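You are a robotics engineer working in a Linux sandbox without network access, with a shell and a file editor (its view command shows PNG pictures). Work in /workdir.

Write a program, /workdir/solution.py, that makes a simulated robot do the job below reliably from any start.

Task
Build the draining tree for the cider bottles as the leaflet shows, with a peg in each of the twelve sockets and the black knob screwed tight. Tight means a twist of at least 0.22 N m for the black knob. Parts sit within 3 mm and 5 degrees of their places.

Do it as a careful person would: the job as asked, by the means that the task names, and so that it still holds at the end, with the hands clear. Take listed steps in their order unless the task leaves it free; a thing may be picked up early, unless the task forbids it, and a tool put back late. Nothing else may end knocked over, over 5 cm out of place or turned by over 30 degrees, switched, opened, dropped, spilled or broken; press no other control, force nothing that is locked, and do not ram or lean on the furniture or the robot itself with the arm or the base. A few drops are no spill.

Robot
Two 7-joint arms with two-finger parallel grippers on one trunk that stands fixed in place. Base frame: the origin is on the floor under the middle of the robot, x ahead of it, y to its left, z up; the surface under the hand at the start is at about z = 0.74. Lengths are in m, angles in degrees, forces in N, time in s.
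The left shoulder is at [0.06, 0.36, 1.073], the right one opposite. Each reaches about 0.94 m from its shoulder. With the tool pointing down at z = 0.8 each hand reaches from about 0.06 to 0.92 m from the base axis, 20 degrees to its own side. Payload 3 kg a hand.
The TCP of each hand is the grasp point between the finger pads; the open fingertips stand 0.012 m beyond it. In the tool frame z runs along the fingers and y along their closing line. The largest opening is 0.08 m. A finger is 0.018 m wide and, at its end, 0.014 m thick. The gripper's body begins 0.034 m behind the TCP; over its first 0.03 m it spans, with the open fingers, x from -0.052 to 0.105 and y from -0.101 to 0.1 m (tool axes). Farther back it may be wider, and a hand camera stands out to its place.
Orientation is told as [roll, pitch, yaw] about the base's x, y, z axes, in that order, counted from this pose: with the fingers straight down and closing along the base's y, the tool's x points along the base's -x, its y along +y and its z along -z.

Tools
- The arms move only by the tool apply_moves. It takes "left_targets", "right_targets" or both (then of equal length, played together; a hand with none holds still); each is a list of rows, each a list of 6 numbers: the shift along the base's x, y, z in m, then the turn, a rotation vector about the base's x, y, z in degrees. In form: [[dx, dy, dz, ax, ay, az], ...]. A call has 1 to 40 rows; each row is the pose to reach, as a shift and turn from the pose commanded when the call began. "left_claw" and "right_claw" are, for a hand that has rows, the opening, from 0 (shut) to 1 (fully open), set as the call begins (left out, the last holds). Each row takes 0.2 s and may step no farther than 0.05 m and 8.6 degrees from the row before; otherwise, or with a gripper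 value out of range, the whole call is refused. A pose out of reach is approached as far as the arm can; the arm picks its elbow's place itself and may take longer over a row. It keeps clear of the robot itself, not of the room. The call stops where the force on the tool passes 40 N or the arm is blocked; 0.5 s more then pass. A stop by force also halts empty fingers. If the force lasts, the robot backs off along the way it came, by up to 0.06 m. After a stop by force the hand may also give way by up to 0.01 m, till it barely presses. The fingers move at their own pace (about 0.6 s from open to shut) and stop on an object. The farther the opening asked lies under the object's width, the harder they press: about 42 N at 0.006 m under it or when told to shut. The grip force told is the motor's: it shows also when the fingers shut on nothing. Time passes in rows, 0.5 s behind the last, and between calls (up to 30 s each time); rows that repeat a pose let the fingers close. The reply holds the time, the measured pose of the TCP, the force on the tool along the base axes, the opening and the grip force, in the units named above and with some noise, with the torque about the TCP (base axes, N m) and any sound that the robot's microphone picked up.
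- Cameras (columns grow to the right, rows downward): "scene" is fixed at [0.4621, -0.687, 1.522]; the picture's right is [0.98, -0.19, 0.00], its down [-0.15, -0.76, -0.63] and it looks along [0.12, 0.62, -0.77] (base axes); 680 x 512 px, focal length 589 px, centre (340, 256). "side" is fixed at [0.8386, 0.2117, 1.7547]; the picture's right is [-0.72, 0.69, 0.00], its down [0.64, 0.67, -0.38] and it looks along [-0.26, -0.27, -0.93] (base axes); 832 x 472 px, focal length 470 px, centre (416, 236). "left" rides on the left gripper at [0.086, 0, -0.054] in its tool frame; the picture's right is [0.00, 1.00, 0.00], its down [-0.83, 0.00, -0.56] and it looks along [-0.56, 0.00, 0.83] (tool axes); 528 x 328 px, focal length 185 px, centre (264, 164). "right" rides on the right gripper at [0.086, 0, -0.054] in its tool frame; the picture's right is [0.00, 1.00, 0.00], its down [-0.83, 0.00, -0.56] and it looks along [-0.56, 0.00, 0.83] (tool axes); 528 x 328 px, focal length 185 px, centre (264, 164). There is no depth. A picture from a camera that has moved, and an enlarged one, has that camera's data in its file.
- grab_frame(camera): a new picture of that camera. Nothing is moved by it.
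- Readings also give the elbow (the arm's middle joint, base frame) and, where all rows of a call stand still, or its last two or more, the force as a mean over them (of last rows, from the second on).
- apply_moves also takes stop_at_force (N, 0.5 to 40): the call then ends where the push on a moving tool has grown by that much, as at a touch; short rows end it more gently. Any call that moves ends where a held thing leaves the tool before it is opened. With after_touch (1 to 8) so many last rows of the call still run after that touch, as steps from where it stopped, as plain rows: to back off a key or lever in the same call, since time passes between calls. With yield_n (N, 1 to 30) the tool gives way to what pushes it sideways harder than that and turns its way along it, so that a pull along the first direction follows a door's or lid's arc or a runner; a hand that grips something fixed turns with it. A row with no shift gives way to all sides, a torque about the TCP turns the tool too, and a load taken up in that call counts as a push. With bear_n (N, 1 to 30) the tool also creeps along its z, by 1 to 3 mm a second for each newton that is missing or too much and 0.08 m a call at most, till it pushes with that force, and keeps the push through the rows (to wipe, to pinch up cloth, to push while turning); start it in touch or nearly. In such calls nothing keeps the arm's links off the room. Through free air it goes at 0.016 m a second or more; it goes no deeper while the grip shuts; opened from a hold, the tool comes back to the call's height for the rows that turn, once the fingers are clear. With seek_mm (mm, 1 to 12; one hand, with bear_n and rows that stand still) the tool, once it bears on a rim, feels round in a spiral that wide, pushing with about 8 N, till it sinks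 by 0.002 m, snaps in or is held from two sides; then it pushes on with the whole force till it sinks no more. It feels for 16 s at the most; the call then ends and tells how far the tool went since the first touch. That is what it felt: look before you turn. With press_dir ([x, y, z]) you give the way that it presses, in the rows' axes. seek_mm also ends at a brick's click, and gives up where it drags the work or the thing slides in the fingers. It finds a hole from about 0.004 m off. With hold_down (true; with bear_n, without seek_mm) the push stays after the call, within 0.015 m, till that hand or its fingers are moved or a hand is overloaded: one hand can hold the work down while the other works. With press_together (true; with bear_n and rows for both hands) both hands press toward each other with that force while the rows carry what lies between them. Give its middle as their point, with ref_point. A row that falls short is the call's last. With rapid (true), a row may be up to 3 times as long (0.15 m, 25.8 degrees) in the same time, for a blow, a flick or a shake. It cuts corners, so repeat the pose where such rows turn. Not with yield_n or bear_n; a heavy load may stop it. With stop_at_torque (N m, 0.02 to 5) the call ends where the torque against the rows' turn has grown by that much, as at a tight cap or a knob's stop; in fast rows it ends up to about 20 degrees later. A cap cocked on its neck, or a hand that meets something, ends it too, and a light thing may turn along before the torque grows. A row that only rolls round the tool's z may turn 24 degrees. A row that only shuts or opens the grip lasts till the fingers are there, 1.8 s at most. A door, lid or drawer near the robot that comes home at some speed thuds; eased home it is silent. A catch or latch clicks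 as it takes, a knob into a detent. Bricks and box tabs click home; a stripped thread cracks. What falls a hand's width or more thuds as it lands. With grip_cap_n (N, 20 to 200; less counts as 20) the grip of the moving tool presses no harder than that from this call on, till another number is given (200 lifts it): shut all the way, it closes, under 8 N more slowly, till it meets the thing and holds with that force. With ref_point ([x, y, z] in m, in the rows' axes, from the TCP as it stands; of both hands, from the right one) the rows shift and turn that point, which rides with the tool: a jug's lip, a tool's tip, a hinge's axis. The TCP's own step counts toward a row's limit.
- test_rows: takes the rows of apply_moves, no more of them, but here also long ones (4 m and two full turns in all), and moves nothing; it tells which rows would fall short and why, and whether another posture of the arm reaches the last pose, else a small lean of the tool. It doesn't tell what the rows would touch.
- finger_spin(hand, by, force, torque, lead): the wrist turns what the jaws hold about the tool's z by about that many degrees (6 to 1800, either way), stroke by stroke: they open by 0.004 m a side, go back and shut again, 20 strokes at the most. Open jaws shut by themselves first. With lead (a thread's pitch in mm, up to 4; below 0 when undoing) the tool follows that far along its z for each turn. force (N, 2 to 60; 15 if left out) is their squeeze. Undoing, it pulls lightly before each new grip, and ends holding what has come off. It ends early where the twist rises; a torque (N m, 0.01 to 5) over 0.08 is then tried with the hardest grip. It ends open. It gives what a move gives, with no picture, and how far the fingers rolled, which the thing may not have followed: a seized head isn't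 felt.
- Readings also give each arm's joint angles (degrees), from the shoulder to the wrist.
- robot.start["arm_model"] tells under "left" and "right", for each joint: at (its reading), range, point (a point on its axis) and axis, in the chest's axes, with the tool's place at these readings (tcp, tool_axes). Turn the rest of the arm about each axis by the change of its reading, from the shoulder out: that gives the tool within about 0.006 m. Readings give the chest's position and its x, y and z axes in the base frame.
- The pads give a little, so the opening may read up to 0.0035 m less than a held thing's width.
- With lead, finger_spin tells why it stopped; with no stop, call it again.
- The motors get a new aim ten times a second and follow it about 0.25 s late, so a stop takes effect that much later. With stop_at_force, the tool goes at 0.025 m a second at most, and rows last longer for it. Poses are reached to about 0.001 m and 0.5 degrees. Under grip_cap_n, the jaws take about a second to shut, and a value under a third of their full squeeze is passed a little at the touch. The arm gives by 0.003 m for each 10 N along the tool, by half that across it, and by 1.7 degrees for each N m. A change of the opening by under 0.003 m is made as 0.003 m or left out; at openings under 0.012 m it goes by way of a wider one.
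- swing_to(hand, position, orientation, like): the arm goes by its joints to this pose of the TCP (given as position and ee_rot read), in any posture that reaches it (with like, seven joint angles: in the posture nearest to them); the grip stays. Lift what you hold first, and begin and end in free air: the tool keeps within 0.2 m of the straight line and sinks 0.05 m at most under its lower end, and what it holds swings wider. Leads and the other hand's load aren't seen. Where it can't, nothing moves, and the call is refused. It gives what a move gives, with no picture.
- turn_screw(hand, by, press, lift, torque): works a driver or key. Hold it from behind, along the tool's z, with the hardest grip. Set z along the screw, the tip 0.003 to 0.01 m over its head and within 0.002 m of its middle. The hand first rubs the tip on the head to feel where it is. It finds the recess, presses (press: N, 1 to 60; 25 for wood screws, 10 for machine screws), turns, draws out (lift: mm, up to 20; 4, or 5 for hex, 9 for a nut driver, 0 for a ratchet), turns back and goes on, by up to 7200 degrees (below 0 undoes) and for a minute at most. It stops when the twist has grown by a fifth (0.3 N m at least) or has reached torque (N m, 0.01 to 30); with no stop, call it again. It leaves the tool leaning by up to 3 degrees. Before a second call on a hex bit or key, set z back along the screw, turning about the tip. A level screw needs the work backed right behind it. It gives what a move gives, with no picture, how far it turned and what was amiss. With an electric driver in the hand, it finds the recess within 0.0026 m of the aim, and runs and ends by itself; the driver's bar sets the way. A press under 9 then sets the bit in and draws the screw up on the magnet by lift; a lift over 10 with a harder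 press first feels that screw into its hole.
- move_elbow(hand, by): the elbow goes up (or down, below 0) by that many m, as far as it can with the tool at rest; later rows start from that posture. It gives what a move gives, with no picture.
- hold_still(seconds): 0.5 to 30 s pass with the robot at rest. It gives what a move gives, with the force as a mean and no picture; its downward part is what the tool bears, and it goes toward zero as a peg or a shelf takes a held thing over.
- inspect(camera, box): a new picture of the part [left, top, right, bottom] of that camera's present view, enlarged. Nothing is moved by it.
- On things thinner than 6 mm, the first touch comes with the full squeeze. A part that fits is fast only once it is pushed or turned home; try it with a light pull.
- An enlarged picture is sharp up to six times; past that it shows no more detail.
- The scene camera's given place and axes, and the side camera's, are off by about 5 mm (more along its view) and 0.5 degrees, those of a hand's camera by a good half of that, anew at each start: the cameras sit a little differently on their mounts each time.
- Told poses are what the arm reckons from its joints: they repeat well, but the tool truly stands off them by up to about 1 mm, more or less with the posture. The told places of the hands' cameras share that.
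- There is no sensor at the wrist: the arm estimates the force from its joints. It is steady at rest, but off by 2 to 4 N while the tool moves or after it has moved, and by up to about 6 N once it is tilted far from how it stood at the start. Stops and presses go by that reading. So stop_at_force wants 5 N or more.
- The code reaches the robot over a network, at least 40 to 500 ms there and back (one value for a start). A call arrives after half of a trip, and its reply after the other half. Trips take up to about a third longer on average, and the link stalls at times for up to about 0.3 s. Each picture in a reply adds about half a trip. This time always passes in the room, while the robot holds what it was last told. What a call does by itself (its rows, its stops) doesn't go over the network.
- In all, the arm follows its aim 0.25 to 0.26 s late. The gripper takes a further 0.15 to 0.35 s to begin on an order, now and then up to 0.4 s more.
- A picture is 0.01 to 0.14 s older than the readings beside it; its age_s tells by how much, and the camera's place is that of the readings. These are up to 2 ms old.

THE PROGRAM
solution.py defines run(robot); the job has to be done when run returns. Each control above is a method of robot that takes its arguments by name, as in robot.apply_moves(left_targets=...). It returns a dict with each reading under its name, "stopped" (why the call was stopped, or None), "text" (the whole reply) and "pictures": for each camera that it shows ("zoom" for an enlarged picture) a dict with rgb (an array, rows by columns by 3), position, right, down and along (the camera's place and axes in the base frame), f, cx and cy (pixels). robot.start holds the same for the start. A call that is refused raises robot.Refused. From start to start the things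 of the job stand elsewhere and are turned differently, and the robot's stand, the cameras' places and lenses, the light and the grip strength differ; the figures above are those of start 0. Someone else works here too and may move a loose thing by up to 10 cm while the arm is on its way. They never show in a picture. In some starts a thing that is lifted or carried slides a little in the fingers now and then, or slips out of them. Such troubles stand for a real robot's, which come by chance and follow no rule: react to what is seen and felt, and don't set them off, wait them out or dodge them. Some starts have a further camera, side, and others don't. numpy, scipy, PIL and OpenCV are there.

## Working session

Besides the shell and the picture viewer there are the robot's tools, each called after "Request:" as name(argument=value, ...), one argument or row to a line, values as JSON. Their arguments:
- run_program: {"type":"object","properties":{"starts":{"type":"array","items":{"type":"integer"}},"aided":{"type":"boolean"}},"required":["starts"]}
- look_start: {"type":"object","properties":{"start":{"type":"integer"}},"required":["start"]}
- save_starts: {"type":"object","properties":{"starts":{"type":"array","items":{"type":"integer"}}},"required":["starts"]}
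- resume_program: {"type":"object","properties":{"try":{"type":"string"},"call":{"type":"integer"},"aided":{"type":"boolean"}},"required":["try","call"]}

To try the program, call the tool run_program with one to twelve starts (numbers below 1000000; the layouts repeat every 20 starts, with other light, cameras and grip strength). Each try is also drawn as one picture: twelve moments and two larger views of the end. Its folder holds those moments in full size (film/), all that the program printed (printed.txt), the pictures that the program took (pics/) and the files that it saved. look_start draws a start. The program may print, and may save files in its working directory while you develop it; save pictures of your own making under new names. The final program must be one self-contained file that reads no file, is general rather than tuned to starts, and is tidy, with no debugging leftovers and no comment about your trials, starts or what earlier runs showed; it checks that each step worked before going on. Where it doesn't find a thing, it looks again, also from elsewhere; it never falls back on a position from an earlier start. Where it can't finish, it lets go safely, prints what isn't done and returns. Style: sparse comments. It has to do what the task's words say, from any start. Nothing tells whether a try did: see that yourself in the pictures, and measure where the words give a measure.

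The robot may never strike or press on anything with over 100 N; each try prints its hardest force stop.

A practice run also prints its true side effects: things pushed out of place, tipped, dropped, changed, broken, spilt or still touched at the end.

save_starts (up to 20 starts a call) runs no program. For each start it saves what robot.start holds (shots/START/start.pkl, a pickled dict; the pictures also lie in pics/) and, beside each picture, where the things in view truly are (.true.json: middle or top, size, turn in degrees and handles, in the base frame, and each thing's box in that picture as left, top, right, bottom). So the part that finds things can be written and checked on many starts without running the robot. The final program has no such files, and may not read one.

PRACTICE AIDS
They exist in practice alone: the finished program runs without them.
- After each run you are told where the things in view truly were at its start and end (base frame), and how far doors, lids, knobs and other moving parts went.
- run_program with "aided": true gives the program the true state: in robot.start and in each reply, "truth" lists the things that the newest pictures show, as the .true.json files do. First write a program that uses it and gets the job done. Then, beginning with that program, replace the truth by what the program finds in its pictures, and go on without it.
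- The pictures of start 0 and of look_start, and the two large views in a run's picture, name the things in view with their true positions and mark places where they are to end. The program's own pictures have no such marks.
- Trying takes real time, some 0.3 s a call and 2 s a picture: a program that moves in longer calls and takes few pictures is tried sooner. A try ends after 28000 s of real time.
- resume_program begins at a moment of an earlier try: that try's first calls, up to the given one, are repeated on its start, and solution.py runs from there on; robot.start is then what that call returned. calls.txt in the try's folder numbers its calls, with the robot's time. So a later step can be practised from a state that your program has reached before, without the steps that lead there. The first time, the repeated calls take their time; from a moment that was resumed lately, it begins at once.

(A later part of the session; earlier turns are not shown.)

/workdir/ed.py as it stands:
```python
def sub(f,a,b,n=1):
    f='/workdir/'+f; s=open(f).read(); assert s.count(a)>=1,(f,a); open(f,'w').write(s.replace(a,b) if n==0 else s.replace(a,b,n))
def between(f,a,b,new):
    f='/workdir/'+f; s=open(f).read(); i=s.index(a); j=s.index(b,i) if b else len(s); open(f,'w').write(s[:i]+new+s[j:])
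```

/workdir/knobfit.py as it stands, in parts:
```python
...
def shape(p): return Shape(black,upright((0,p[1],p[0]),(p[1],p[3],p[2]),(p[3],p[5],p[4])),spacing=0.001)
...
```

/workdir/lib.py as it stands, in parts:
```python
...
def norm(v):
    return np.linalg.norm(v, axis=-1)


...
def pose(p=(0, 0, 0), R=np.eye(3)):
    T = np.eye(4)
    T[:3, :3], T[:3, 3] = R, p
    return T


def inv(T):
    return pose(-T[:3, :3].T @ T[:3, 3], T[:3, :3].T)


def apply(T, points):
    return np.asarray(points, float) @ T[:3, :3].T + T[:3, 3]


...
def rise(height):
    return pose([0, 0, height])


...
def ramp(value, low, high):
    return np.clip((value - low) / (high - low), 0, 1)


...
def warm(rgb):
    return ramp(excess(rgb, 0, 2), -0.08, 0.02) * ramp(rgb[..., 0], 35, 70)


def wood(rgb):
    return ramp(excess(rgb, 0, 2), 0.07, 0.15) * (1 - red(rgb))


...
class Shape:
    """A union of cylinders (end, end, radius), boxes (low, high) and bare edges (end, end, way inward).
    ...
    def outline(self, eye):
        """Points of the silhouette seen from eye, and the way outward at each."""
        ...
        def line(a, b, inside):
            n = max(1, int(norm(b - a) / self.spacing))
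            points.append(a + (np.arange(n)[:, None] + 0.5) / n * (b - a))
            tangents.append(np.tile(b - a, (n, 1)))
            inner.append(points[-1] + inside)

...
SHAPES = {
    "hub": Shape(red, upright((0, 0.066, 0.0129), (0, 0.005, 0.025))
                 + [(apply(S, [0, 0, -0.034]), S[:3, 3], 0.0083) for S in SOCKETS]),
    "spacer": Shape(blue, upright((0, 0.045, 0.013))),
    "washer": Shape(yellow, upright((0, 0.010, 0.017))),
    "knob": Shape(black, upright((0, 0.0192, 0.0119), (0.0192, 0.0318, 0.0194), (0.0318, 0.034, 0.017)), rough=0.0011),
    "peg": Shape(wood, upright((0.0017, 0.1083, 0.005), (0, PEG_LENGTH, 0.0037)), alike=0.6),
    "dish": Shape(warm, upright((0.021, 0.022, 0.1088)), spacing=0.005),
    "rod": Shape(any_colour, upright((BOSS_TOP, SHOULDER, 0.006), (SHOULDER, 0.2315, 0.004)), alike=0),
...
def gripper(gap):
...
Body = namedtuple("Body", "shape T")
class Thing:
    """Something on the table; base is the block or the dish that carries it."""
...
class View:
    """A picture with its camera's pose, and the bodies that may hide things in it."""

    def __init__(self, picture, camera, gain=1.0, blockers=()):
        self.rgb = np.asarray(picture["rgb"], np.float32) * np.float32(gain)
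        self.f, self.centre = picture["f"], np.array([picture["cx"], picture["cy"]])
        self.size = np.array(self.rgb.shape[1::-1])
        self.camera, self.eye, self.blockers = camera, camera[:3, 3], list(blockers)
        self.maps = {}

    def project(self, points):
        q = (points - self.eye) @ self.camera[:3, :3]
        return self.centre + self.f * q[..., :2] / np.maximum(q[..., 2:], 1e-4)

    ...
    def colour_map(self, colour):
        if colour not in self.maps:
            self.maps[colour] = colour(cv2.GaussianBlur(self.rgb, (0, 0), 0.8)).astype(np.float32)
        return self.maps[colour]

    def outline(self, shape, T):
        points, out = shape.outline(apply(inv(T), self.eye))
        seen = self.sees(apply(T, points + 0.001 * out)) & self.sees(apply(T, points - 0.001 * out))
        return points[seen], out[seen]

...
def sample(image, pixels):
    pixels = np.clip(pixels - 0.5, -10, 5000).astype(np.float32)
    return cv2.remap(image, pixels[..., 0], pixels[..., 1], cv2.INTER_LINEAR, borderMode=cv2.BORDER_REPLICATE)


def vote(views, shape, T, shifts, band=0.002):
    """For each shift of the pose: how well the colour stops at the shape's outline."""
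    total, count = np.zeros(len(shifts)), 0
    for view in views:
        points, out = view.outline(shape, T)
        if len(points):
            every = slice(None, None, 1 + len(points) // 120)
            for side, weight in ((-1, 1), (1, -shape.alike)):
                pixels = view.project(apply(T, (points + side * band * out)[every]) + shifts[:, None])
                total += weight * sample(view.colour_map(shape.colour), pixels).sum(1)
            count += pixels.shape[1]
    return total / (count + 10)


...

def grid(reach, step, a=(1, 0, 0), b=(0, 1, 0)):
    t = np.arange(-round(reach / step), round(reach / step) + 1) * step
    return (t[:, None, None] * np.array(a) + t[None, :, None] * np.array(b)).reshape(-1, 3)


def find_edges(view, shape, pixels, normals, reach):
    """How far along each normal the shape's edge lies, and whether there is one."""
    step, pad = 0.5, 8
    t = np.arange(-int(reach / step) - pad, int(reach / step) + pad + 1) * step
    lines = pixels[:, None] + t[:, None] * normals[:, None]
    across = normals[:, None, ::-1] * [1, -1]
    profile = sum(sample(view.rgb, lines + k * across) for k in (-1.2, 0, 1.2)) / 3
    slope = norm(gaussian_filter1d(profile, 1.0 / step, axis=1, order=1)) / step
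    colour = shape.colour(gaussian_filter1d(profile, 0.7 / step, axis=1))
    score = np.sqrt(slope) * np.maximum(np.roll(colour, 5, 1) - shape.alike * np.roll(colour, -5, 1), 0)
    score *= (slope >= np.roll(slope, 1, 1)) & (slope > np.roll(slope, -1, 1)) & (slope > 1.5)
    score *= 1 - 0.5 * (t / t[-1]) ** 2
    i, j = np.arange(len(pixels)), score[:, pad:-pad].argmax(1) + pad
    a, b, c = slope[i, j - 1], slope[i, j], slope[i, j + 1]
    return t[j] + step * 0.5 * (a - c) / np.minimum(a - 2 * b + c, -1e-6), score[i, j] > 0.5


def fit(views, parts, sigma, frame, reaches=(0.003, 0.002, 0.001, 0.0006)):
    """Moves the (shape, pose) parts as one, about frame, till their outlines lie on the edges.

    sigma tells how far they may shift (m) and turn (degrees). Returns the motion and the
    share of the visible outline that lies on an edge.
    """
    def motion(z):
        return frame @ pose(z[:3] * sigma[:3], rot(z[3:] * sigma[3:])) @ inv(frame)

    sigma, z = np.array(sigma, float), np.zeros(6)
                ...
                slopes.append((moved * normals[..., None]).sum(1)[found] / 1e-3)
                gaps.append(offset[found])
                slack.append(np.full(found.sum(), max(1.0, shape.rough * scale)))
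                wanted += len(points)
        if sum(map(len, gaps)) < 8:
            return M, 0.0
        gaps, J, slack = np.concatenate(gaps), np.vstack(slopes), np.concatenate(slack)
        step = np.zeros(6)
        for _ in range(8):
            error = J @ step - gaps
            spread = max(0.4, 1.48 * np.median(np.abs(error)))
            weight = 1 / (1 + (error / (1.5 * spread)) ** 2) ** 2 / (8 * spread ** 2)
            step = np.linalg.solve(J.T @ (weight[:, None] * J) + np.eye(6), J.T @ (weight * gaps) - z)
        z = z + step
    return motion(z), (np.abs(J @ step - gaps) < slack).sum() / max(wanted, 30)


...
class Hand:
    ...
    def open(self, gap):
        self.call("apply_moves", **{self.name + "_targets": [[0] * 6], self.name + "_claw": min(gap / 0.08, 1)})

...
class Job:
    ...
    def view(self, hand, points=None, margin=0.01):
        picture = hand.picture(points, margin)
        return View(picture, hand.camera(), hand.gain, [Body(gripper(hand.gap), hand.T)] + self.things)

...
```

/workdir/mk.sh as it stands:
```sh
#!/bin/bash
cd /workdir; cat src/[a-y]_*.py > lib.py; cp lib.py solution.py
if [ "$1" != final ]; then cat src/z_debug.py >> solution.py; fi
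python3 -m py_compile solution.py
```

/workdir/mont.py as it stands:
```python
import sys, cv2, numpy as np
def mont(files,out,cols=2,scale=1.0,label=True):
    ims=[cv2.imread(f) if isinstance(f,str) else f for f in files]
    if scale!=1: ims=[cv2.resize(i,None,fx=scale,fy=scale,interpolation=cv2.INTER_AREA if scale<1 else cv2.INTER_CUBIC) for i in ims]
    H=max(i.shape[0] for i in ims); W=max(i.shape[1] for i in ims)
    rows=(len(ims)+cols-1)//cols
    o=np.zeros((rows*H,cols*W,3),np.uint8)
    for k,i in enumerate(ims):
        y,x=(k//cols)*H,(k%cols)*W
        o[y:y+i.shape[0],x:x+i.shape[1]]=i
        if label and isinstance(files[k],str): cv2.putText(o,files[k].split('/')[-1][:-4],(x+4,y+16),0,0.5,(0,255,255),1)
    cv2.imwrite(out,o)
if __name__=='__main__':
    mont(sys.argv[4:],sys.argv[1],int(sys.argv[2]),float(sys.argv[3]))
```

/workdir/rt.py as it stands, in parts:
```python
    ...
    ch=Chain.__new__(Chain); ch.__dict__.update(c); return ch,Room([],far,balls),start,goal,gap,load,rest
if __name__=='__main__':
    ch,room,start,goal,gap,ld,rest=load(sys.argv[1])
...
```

```bash
cd /workdir && r=runs/018_start; python3 mont.py /tmp/a.png 3 0.8 ${r}43/fit016.jpg ${r}43/fit017.jpg ${r}43/pics/122_left.png  ${r}30/fit044.jpg ${r}33/fit003.jpg ${r}37/fit013.jpg; grep 'left the tool' -h ${r}43/log.txt ${r}37/log.txt | head -0; ls ${r}43/film; sed -n 94,102p ${r}43/calls.txt;  sed -n 166,178p ${r}30/calls.txt | tr '\n' ';'
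```

```text
00_0s.png
01_12s.png
02_24s.png
03_38s.png
04_49s.png
05_69s.png
06_82s.png
07_93s.png
08_104s.png
09_117s.png
10_131s.png
11_143s.png
94 132.4 s grab_frame
95 133.3 s apply_moves
96 133.4 s inspect
97 135.9 s apply_moves
98 137.1 s apply_moves
99 138.3 s apply_moves
100 140.5 s swing_to
101 140.6 s grab_frame
102 142.8 s apply_moves
166 265.7 s swing_to;167 267.7 s swing_to;168 270.0 s swing_to;169 272.7 s swing_to;170 274.6 s apply_moves;171 274.8 s grab_frame;172 276.3 s apply_moves;173 276.5 s inspect;174 278.1 s apply_moves;175 280.6 s swing_to;176 280.9 s grab_frame;177 281.7 s inspect;178 286.5 s swing_to;
```

View /tmp/a.png

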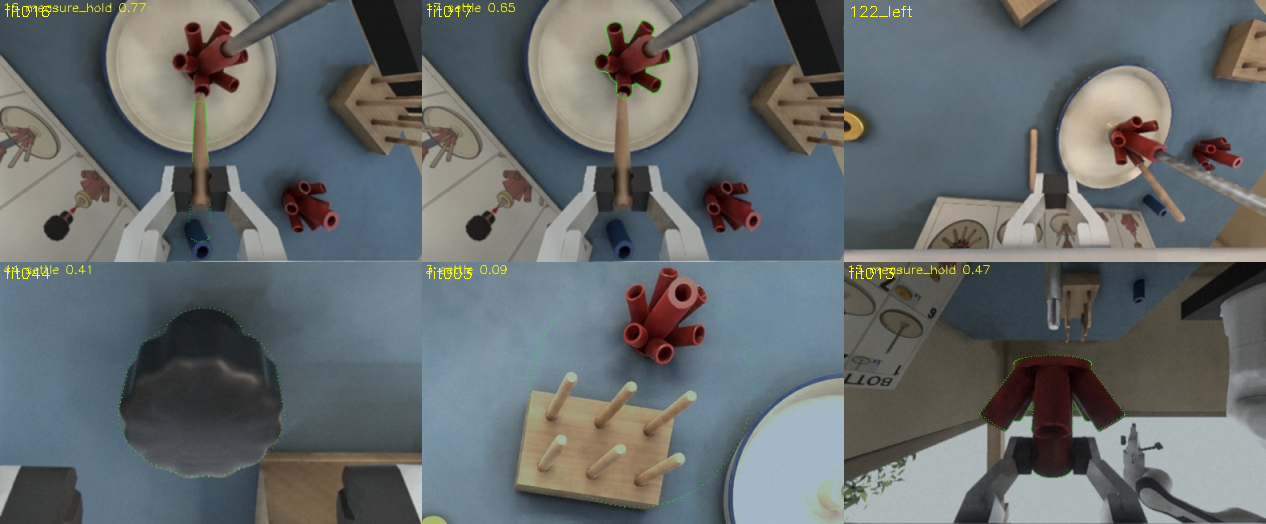

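```bash
cd /workdir && cat > bench.py <<'E'
import pickle,glob,sys,time,importlib
import lib as L
from lib import *
np.set_printoptions(precision=2,suppress=True,linewidth=200)
def load(f):
    vs,names,Ts,sigma,frame,a,M,share,who=pickle.load(open(f,'rb'))
    views=[]
    for v in vs:
        v=dict(v,rgb=cv2.imdecode(v['rgb'],1))
        views.append(View(v,v['camera'],1.0,[Thing(k,T) if isinstance(k,str) else Body(gripper(k),T) for k,T in v['blockers']]))
    return dict(views=views,names=names,Ts=Ts,sigma=sigma,frame=frame,M=M,share=share,who=who,f=f,T=M@Ts[0])
def index(pat='runs/018_*'):
    import re
    out=[]
    for d in sorted(glob.glob(pat)):
        for m in re.finditer(r'fit#(\d+) (\w+) (\S+) share ([\d.]+)',open(d+'/log.txt').read()): out.append((f'{d}/fit{int(m[1]):03d}.pkl',m[2],m[3],float(m[4])))
    return out
def draw(view,parts,text='',scale=1):
    im=np.clip(view.rgb,0,255)[:,:,::-1].astype(np.uint8).copy()
    for k,(sh,T) in enumerate(parts):
        for u in view.project(apply(T,view.outline(sh,T)[0])): cv2.circle(im,(int(u[0]),int(u[1])),1,[(0,255,0),(255,0,255),(0,255,255)][k%3],-1)
    cv2.putText(im,text,(3,16),0,0.55,(0,255,255),2); return im
if __name__=='__main__':
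    I=index(); from collections import defaultdict
    g=defaultdict(list)
    for f,who,n,s in I: g[who,n].append(s)
    for k,v in g.items(): print(k,len(v),np.percentile(v,[0,5,25,50,100]))
E
python3 bench.py; grep -h 'measure_rod' runs/018_start3[0-3]/log.txt runs/018_start4[12]/log.txt| sed 's/  */ /g' | cut -d' ' -f2,6-20 | cut -c1-90
```

```text
('mount_from_pads', 'pads') 20 [0.98 0.98 0.99 1.   1.  ]
('settle', 'dish') 17 [0.   0.07 0.72 0.76 1.  ]
('settle', 'block') 125 [0.47 0.61 0.77 0.85 0.99]
('settle', 'hub') 147 [0.   0.51 0.67 0.77 0.98]
('settle', 'spacer') 19 [0.7  0.7  0.88 0.91 1.  ]
('settle', 'washer') 19 [0.59 0.65 0.76 0.79 0.94]
('settle', 'knob') 23 [0.11 0.42 0.66 0.74 0.87]
('measure_rod', 'rod') 55 [0.57 0.68 0.81 0.9  1.  ]
('measure_hold', 'hub') 19 [0.46 0.47 0.67 0.78 0.93]
('measure_hold', 'peg') 106 [0.59 0.71 0.77 0.86 0.99]
('measure_hold', 'spacer') 9 [0.68 0.69 0.72 0.79 0.99]
('measure_hold', 'washer') 9 [0.98 0.98 1.   1.   1.  ]
('measure_hold', 'knob') 9 [0.6  0.6  0.67 0.75 0.82]
fit#11 0.99 d[ 1.3 2.2 -0.2] r[-0.2 0.1 -0. ] at[524.4 84. 739.8]
fit#14 0.78 d[ 0. -0.7 0.3] r[ 0.3 -0. 0. ] at[524.4 84.8 740.3]
fit#35 0.81 d[-0. 0.1 -0.8] r[-0.2 -0. 0. ] at[525. 85. 739.2]
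fit#40 0.95 d[ 0. -0.2 0. ] r[-0.2 -0.1 0. ] at[524.1 85.4 740. ]
fit#43 0.77 d[0. 0.4 0.1] r[-0.1 -0. -0. ] at[525.1 85.7 740.1]
fit#48 0.57 d[0. 0.3 0.1] r[ 0. -0. 0.] at[524.7 86.1 740.1]
fit#11 0.98 d[-3.1 0.7 0.6] r[-0.1 -0. 0. ] at[749.9 5.7 740.6]
fit#14 0.78 d[ 0. -0.3 0.8] r[ 0. -0. 0.] at[750. 6.2 740.8]
fit#35 0.84 d[0. 0.7 0.5] r[ 0.1 -0.3 -0. ] at[750.7 7.6 740.5]
fit#38 0.92 d[ 0. -0.5 -0. ] r[-0.2 -0.1 0. ] at[749.1 5.5 740. ]
fit#41 0.82 d[ 0. -0.1 0.4] r[ 0. -0.1 0. ] at[749.5 6.8 740.4]
fit#44 0.87 d[0. 0.3 0.4] r[ 0. -0. -0.] at[749.2 6.5 740.4]
fit#11 0.99 d[-1.1 -0.4 0.2] r[-0.1 0. 0. ] at[667.7 5.2 740.2]
fit#14 0.88 d[-0. 0.4 0.1] r[-0.2 0. -0. ] at[668. 5.5 740.1]
fit#35 0.88 d[ 0. -0.2 0.5] r[-0. -0.3 0. ] at[668.1 4.5 740.5]
fit#38 0.92 d[ 0. -0. 0.] r[-0.2 -0.1 -0. ] at[667.1 4.7 740. ]
fit#41 0.90 d[ 0. -0.1 0.6] r[ 0.1 -0. -0. ] at[667.5 5.7 740.6]
fit#44 0.90 d[0. 0.3 0.4] r[-0. -0. 0.] at[667.3 5.6 740.4]
fit#14 0.97 d[-1.2 0.8 0.6] r[-0. 0.1 0. ] at[489.9 119.7 740.6]
fit#17 0.91 d[-0. 0.2 0.1] r[-0.2 0.1 -0. ] at[490.2 120.3 740.1]
fit#38 0.93 d[0. 0.2 0.5] r[-0. -0.3 0. ] at[491.8 119.4 740.5]
fit#41 0.99 d[0. 0. 0.] r[ 0. -0.1 0. ] at[491. 119.9 740. ]
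fit#44 0.94 d[0. 0. 0.7] r[-0.1 -0.1 -0. ] at[490.8 119.9 740.8]
fit#49 0.80 d[0. 0.5 0.2] r[-0. -0. -0.] at[490.1 120. 740.2]
fit#11 0.98 d[ 0.6 0.8 -0. ] r[ 0. 0.1 -0. ] at[499.9 54.1 740. ]
fit#14 0.72 d[-0. -0.8 0. ] r[-0.1 0. 0. ] at[501.2 54.1 740. ]
fit#35 0.94 d[ 0. -0.7 0.4] r[ 0.1 -0.1 0. ] at[501.3 54. 740.4]
fit#38 0.97 d[ 0. -0.6 0. ] r[-0. -0.1 -0. ] at[500.2 53.1 740. ]
fit#41 0.92 d[ 0. -0.6 0.8] r[-0. -0.1 0. ] at[500.8 53.2 740.8]
fit#44 0.70 d[0. 0.7 0.3] r[ 0. -0. -0.] at[500.9 53.8 740.3]
fit#11 0.99 d[-0.5 -0.7 -0. ] r[-0.1 0. -0. ] at[685.2 -8.4 740. ]
fit#14 0.86 d[-0. 0.2 0.3] r[-0.1 0. -0. ] at[685.6 -8. 740.3]
fit#35 0.94 d[ 0. 0.1 -0.4] r[-0.1 -0.3 -0. ] at[685.6 -9.3 739.6]
fit#38 0.97 d[ 0. 0.1 -0. ] r[-0.1 0. 0. ] at[684.9 -8.2 740. ]
fit#41 0.88 d[0. 0.1 0.6] r[ 0.1 -0. 0. ] at[684.8 -7.9 740.6]
fit#44 0.83 d[0. 0.3 0.5] r[ 0. -0. 0.] at[684.7 -7.9 740.5]
```

```bash
cd /workdir && python3 - <<'E'
from ed import *
f='src/c_vision.py'
between(f,'def vote(','def grid(','''def contrast(a, b):
    """From 0 to 1: how plainly two colours differ."""
    difference = np.square(a - b).sum(-1)
    return difference / (difference + np.square(0.04 * (a + b).sum(-1) / 2 + 5))


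def vote(views, shape, T, shifts, band):
    """For each shift of the pose: how well the shape's colour ends in an edge at its outline."""
    total, count = np.zeros(len(shifts)), 0
    for view in views:
        points, out = view.outline(shape, T)
        if len(points):
            every = slice(None, None, 1 + len(points) // 170)
            inner, outer = (view.project(apply(T, (points + b * out)[every]) + shifts[:, None]) for b in (-band, band))
            colour = view.colour_map(shape.colour)
            edge = contrast(sample(view.smooth, inner), sample(view.smooth, outer))
            total += (sample(colour, inner) * (1 + edge) - shape.alike * sample(colour, outer)).sum(1) / 2
            count += inner.shape[1]
    return total / (count + 10)


def sweep(views, shape, poses, shifts, band=0.002, penalty=0.0):
    """The best of the poses and shifts, and its vote."""
    votes = np.array([vote(views, shape, T, shifts, band) for T in poses]) - penalty
    i, j = np.unravel_index(votes.argmax(), votes.shape)
    return pose(shifts[j]) @ poses[i], votes[i, j]


''')
sub(f,'''        self.maps = {}
''','''        self.smooth, self.maps = cv2.GaussianBlur(self.rgb, (0, 0), 0.8), {}
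''')
sub(f,'colour(cv2.GaussianBlur(self.rgb, (0, 0), 0.8))','colour(self.smooth)')
E
./mk.sh; cat > b_hold.py <<'E'
from bench import *
import lib as L
def votes(view,shape,T,shifts,band,mode):
    points,out=view.outline(shape,T); every=slice(None,None,1+len(points)//170)
    inner,outer=(view.project(apply(T,(points+b*out)[every])+shifts[:,None]) for b in(-band,band))
    c=view.colour_map(shape.colour); ci,co=sample(c,inner),sample(c,outer); e=contrast(sample(view.smooth,inner),sample(view.smooth,outer))
    return {'col':ci-shape.alike*co,'edge':e,'edgecol':e*(0.3+0.7*ci),'mix':(ci*(1+e)-shape.alike*co)/2,'mix2':e*(0.3+0.7*ci)*(1-0.5*shape.alike*co)}[mode].mean(1)
I=[i for i in index() if i[1]=='measure_hold']
rng=np.random.default_rng(0)
D=[load(i[0]) for i in I]
for band in (0.0007,0.0012):
  for mode in('col','edge','edgecol','mix','mix2'):
    res={}
    for d in D:
        v=d['views'][0]; tool_=d['frame']; sh=SHAPES[d['names']]; off=np.array([0,0,0.012])
        T0=pose(off)@d['T']; g=grid(0.018,0.001,tool_[:3,0],tool_[:3,2]); s=votes(v,sh,T0,g,band,mode); k=s.argmax()
        res.setdefault(d['names'],[]).append(norm(g[k]+off)*1000)
    print(band,mode,{k:(int((np.array(e)>2.5).sum()),int((np.array(e)>5).sum()),len(e)) for k,e in res.items()})
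E
python3 b_hold.py
```

```text
0.0007 col {'hub': (0, 0, 19), 'peg': (105, 105, 106), 'spacer': (4, 1, 9), 'washer': (1, 0, 9), 'knob': (3, 1, 9)}
0.0007 edge {'hub': (0, 0, 19), 'peg': (103, 103, 106), 'spacer': (6, 2, 9), 'washer': (2, 2, 9), 'knob': (6, 2, 9)}
0.0007 edgecol {'hub': (2, 0, 19), 'peg': (105, 103, 106), 'spacer': (7, 4, 9), 'washer': (9, 1, 9), 'knob': (4, 2, 9)}
0.0007 mix {'hub': (1, 1, 19), 'peg': (105, 105, 106), 'spacer': (5, 2, 9), 'washer': (2, 2, 9), 'knob': (4, 1, 9)}
0.0007 mix2 {'hub': (0, 0, 19), 'peg': (105, 105, 106), 'spacer': (5, 2, 9), 'washer': (1, 0, 9), 'knob': (4, 1, 9)}
0.0012 col {'hub': (1, 0, 19), 'peg': (105, 105, 106), 'spacer': (5, 1, 9), 'washer': (0, 0, 9), 'knob': (2, 1, 9)}
0.0012 edge {'hub': (1, 0, 19), 'peg': (104, 103, 106), 'spacer': (6, 5, 9), 'washer': (2, 2, 9), 'knob': (4, 2, 9)}
0.0012 edgecol {'hub': (4, 0, 19), 'peg': (105, 104, 106), 'spacer': (6, 4, 9), 'washer': (7, 2, 9), 'knob': (5, 3, 9)}
0.0012 mix {'hub': (2, 1, 19), 'peg': (105, 104, 106), 'spacer': (6, 2, 9), 'washer': (2, 1, 9), 'knob': (3, 2, 9)}
0.0012 mix2 {'hub': (1, 0, 19), 'peg': (105, 104, 106), 'spacer': (4, 1, 9), 'washer': (2, 0, 9), 'knob': (2, 1, 9)}
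```

```bash
cd /workdir && sed -i "s/off=np.array(\[0,0,0.012\])/off=0.012*d['T'][:3,2]/; s/^for band in (0.0007,0.0012):/for band,pen in ((0.0007,0),(0.0007,10),(0.0012,10)):/; s/k=s.argmax()/k=(s-pen*norm(np.cross(g,d['T'][:3,2]))).argmax()/; s/print(band,mode/print(band,pen,mode/" b_hold.py; python3 b_hold.py
```

```text
0.0007 0 col {'hub': (0, 0, 19), 'peg': (93, 84, 106), 'spacer': (4, 1, 9), 'washer': (1, 0, 9), 'knob': (3, 1, 9)}
0.0007 0 edge {'hub': (0, 0, 19), 'peg': (86, 72, 106), 'spacer': (6, 1, 9), 'washer': (2, 2, 9), 'knob': (7, 1, 9)}
0.0007 0 edgecol {'hub': (3, 0, 19), 'peg': (94, 79, 106), 'spacer': (7, 4, 9), 'washer': (8, 1, 9), 'knob': (5, 2, 9)}
0.0007 0 mix {'hub': (0, 0, 19), 'peg': (96, 79, 106), 'spacer': (5, 2, 9), 'washer': (3, 2, 9), 'knob': (4, 1, 9)}
0.0007 0 mix2 {'hub': (0, 0, 19), 'peg': (89, 67, 106), 'spacer': (5, 2, 9), 'washer': (3, 0, 9), 'knob': (3, 1, 9)}
0.0007 10 col {'hub': (0, 0, 19), 'peg': (71, 59, 106), 'spacer': (3, 1, 9), 'washer': (1, 0, 9), 'knob': (1, 1, 9)}
0.0007 10 edge {'hub': (0, 0, 19), 'peg': (47, 44, 106), 'spacer': (3, 1, 9), 'washer': (0, 0, 9), 'knob': (3, 0, 9)}
0.0007 10 edgecol {'hub': (0, 0, 19), 'peg': (64, 45, 106), 'spacer': (7, 3, 9), 'washer': (4, 1, 9), 'knob': (4, 1, 9)}
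0.0007 10 mix {'hub': (0, 0, 19), 'peg': (69, 56, 106), 'spacer': (4, 2, 9), 'washer': (3, 1, 9), 'knob': (2, 1, 9)}
0.0007 10 mix2 {'hub': (0, 0, 19), 'peg': (53, 44, 106), 'spacer': (5, 0, 9), 'washer': (0, 0, 9), 'knob': (1, 0, 9)}
0.0012 10 col {'hub': (1, 0, 19), 'peg': (51, 36, 106), 'spacer': (2, 0, 9), 'washer': (0, 0, 9), 'knob': (1, 0, 9)}
0.0012 10 edge {'hub': (0, 0, 19), 'peg': (45, 39, 106), 'spacer': (1, 1, 9), 'washer': (0, 0, 9), 'knob': (0, 0, 9)}
0.0012 10 edgecol {'hub': (1, 0, 19), 'peg': (40, 34, 106), 'spacer': (3, 1, 9), 'washer': (2, 0, 9), 'knob': (0, 0, 9)}
0.0012 10 mix {'hub': (1, 0, 19), 'peg': (39, 31, 106), 'spacer': (3, 0, 9), 'washer': (1, 0, 9), 'knob': (0, 0, 9)}
0.0012 10 mix2 {'hub': (0, 0, 19), 'peg': (42, 37, 106), 'spacer': (0, 0, 9), 'washer': (0, 0, 9), 'knob': (0, 0, 9)}
```

```bash
cd /workdir && cat > v1.py <<'E'
from bench import *
from mont import mont
I=[i for i in index() if i[1]=='measure_hold' and i[2]=='peg']
ims=[]
for i in I[::5]+I[-1:]:
    d=load(i[0]); v=d['views'][0]; a,b=apply(d['T'],[[0,0,-0.02],[0,0,0.125]])
    im=np.clip(v.rgb,0,255)[:,:,::-1].astype(np.uint8).copy(); u=v.project(apply(d['T'],[[0,0,0],[0,0,0.11]])); 
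    for p in u: cv2.line(im,(int(p[0])-26,int(p[1])),(int(p[0])-20,int(p[1])),(0,255,0))
    c=int(u[0,0]); ims.append(im[:,c-27:c+27])
mont(ims,'/tmp/a.png',23,1.1)
E
python3 v1.py
```

```text
(no output)
```

View /tmp/a.png

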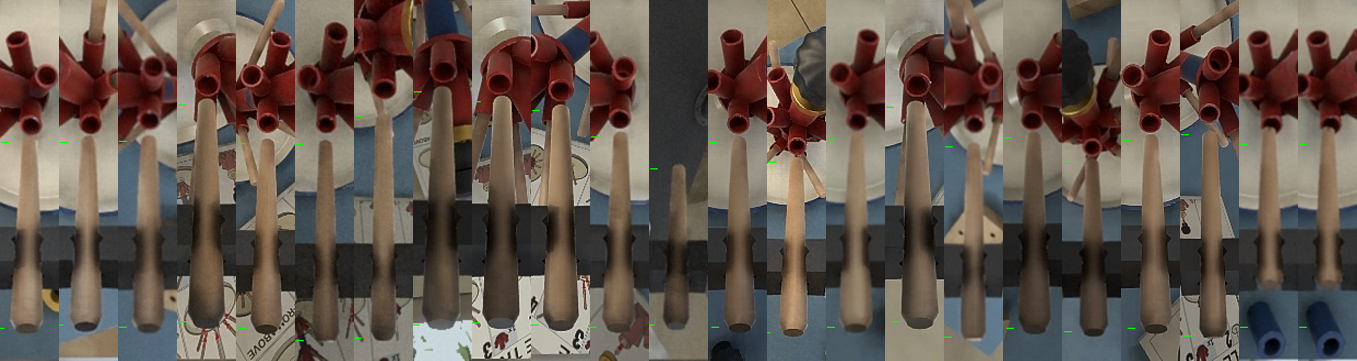

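```bash
cd /workdir && cat > b_hold2.py <<'E'
from bench import *
import lib as L
def edges2(view, shape, pixels, normals, reach, floor):
    step, pad = 0.5, 8
    t = np.arange(-int(reach / step) - pad, int(reach / step) + pad + 1) * step
    lines = pixels[:, None] + t[:, None] * normals[:, None]
    across = normals[:, None, ::-1] * [1, -1]
    profile = sum(sample(view.rgb, lines + k * across) for k in (-1.2, 0, 1.2)) / 3
    slope = norm(gaussian_filter1d(profile, 1.0 / step, axis=1, order=1)) / step
    colour = shape.colour(gaussian_filter1d(profile, 0.7 / step, axis=1))
    score = np.sqrt(slope) * (floor+(1-floor)*np.maximum(np.roll(colour, 5, 1) - shape.alike * np.roll(colour, -5, 1), 0))
    score *= (slope >= np.roll(slope, 1, 1)) & (slope > np.roll(slope, -1, 1)) & (slope > 1.5)
    score *= 1 - 0.5 * (t / t[-1]) ** 2
    i, j = np.arange(len(pixels)), score[:, pad:-pad].argmax(1) + pad
    a, b, c = slope[i, j - 1], slope[i, j], slope[i, j + 1]
    return t[j] + step * 0.5 * (a - c) / np.minimum(a - 2 * b + c, -1e-6), score[i, j] > 0.5
if __name__=='__main__':
  I=[i for i in index() if i[1]=='measure_hold' and i[2]=='peg']
  D=[load(i[0]) for i in I]
  S=np.arange(-8,17,4)
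  for floor in (0,0.3):
    L.find_edges=lambda *a:edges2(*a,floor)
    M=[]
    for d in D:
        sh=SHAPES['peg']; row=[]
        for s in S:
            T0=d['T']@rise(-s/1000); m,share=L.fit(d['views'],[(sh,T0)],[0.0015,0.0004,0.0015,0.3,1.5,0.3],d['frame']); row.append((share,(inv(d['T'])@m@T0)[2,3]*-1000))
        M.append(row)
    M=np.array(M); best=M[np.arange(len(M)),M[:,:,0].argmax(1),1]
    print(floor,M[:,:,0].mean(0),'\n margin pct',np.percentile(M[:,2,0]-M[:,[0,4,5,6],0].max(1),[0,2,5,25,50]),'\n',np.sort(best).round(1)[[0,1,2,3,5,50,-6,-4,-3,-2,-1]],M[-1].T)
E
python3 b_hold2.py
```

```text
0 [0.84 0.82 0.84 0.8  0.73 0.7  0.67] 
 margin pct [-0.13 -0.1  -0.08 -0.03 -0.  ] 
 [-8.3 -8.2 -8.1 -8.1 -8.  -3.1  4.8  8.7 11.8 15.9 17.3] [[ 0.86  0.84  0.8   0.8   0.8   0.83  0.93]
 [-7.83 -3.8   0.47  4.69  8.13 11.72 17.25]]
0.3 [0.84 0.83 0.87 0.81 0.76 0.74 0.71] 
 margin pct [-0.1  -0.07 -0.06 -0.01  0.02] 
 [-8.3 -8.1 -8.  -8.  -8.  -0.2  3.6  3.7  3.8  8.1 17.3] [[ 0.89  0.84  0.83  0.79  0.81  0.88  0.93]
 [-7.8  -3.8   0.47  4.93  8.39 12.76 17.25]]
```

```bash
cd /workdir && python3 - <<'E'
from ed import *
f='src/c_vision.py'
sub(f,"score = np.sqrt(slope) * np.maximum(np.roll(colour, 5, 1) - shape.alike * np.roll(colour, -5, 1), 0)","score = np.sqrt(slope) * (0.3 + 0.7 * np.maximum(np.roll(colour, 5, 1) - shape.alike * np.roll(colour, -5, 1), 0))")
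sub(f,"spread = max(0.4, 1.48 * np.median(np.abs(error)))","spread = max(0.4, 1.48 * np.median(np.abs(error)), GNC * reach * scale * 0.8 ** k)")
sub(f,"        for _ in range(8):\n            error","        for k in range(8):\n            error")
sub(f,"def fit(","GNC = 0\ndef fit(")
sub('src/b_shapes.py',"n = max(1, int(norm(b - a) / self.spacing))","n = np.clip(int(norm(b - a) / self.spacing), 1, 24)")
sub('src/b_shapes.py',"def wood(rgb):","def enamel(rgb):\n    return np.maximum(warm(rgb), ramp(rgb[..., 0], 120, 145))\n\n\ndef wood(rgb):")
sub('src/b_shapes.py','"dish": Shape(warm','"dish": Shape(enamel')
E
./mk.sh; cat > b_hold2.py <<'E'
from bench import *
import lib as L
I=[i for i in index() if i[1]=='measure_hold' and i[2]=='peg']
D=[load(i[0]) for i in I]
S=np.arange(0,21,4)
for L.GNC in (0,0.5,1):
    M=[]
    for d in D:
        sh=SHAPES['peg']; row=[]
        for s in S:
            T0=d['T']@rise(-s/1000); m,share=L.fit(d['views'],[(sh,T0)],[0.002,0.0004,0.002,0.3,1.5,0.3],d['frame']); x=inv(d['T'])@m@T0; row.append((share,x[2,3]*-1000,norm(x[:2,3])*1000))
        M.append(row)
    M=np.array(M); best=M[np.arange(len(M)),M[:,:,0].argmax(1),1]
    print(L.GNC,M[:,:,0].mean(0),'\n margin pct',np.percentile(M[:-1,:2,0].max(1)-M[:-1,2:,0].max(1),[0,2,5,25,50]),'lat',np.percentile(M[:,0,2],[50,90,100]),'conv',np.percentile(abs(M[:,1,1]-M[:,0,1]),[50,90]),'\n',np.sort(best).round(1)[[0,1,2,3,5,50,-6,-4,-3,-2,-1]],M[-1].T)
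E
python3 b_hold2.py
```

```text
0 [0.86 0.76 0.68 0.65 0.61 0.61] 
 margin pct [-0.01  0.03  0.05  0.12  0.16] lat [0.07 0.35 1.67] conv [3.88 4.46] 
 [-0.7 -0.7 -0.5 -0.3 -0.2 -0.   3.9  4.3  4.9 11.6 17.2] [[ 0.72  0.68  0.71  0.84  0.89  0.81]
 [ 0.44  4.86  9.2  13.36 17.17 20.  ]
 [ 0.9   0.55  0.48  1.87  0.06  1.45]]
0.5 [0.86 0.76 0.68 0.65 0.62 0.61] 
 margin pct [-0.03  0.04  0.05  0.11  0.15] lat [0.07 0.56 1.87] conv [3.66 4.41] 
 [-0.7 -0.7 -0.5 -0.3 -0.2 -0.   3.3  3.9  7.2 11.6 17.2] [[ 0.72  0.68  0.72  0.83  0.89  0.81]
 [ 0.44  4.86  9.15 13.36 17.16 19.7 ]
 [ 0.9   0.53  0.26  1.87  0.06  1.29]]
1 [0.86 0.77 0.68 0.66 0.62 0.61] 
 margin pct [-0.03  0.02  0.04  0.11  0.15] lat [0.07 0.45 1.87] conv [3.66 4.37] 
 [-0.7 -0.7 -0.5 -0.3 -0.2 -0.   3.3  3.9  7.2 11.6 17.2] [[ 0.72  0.66  0.72  0.83  0.89  0.81]
 [ 0.44  4.38  9.16 13.36 17.17 19.82]
 [ 0.9   0.3   0.27  1.87  0.06  1.35]]
```

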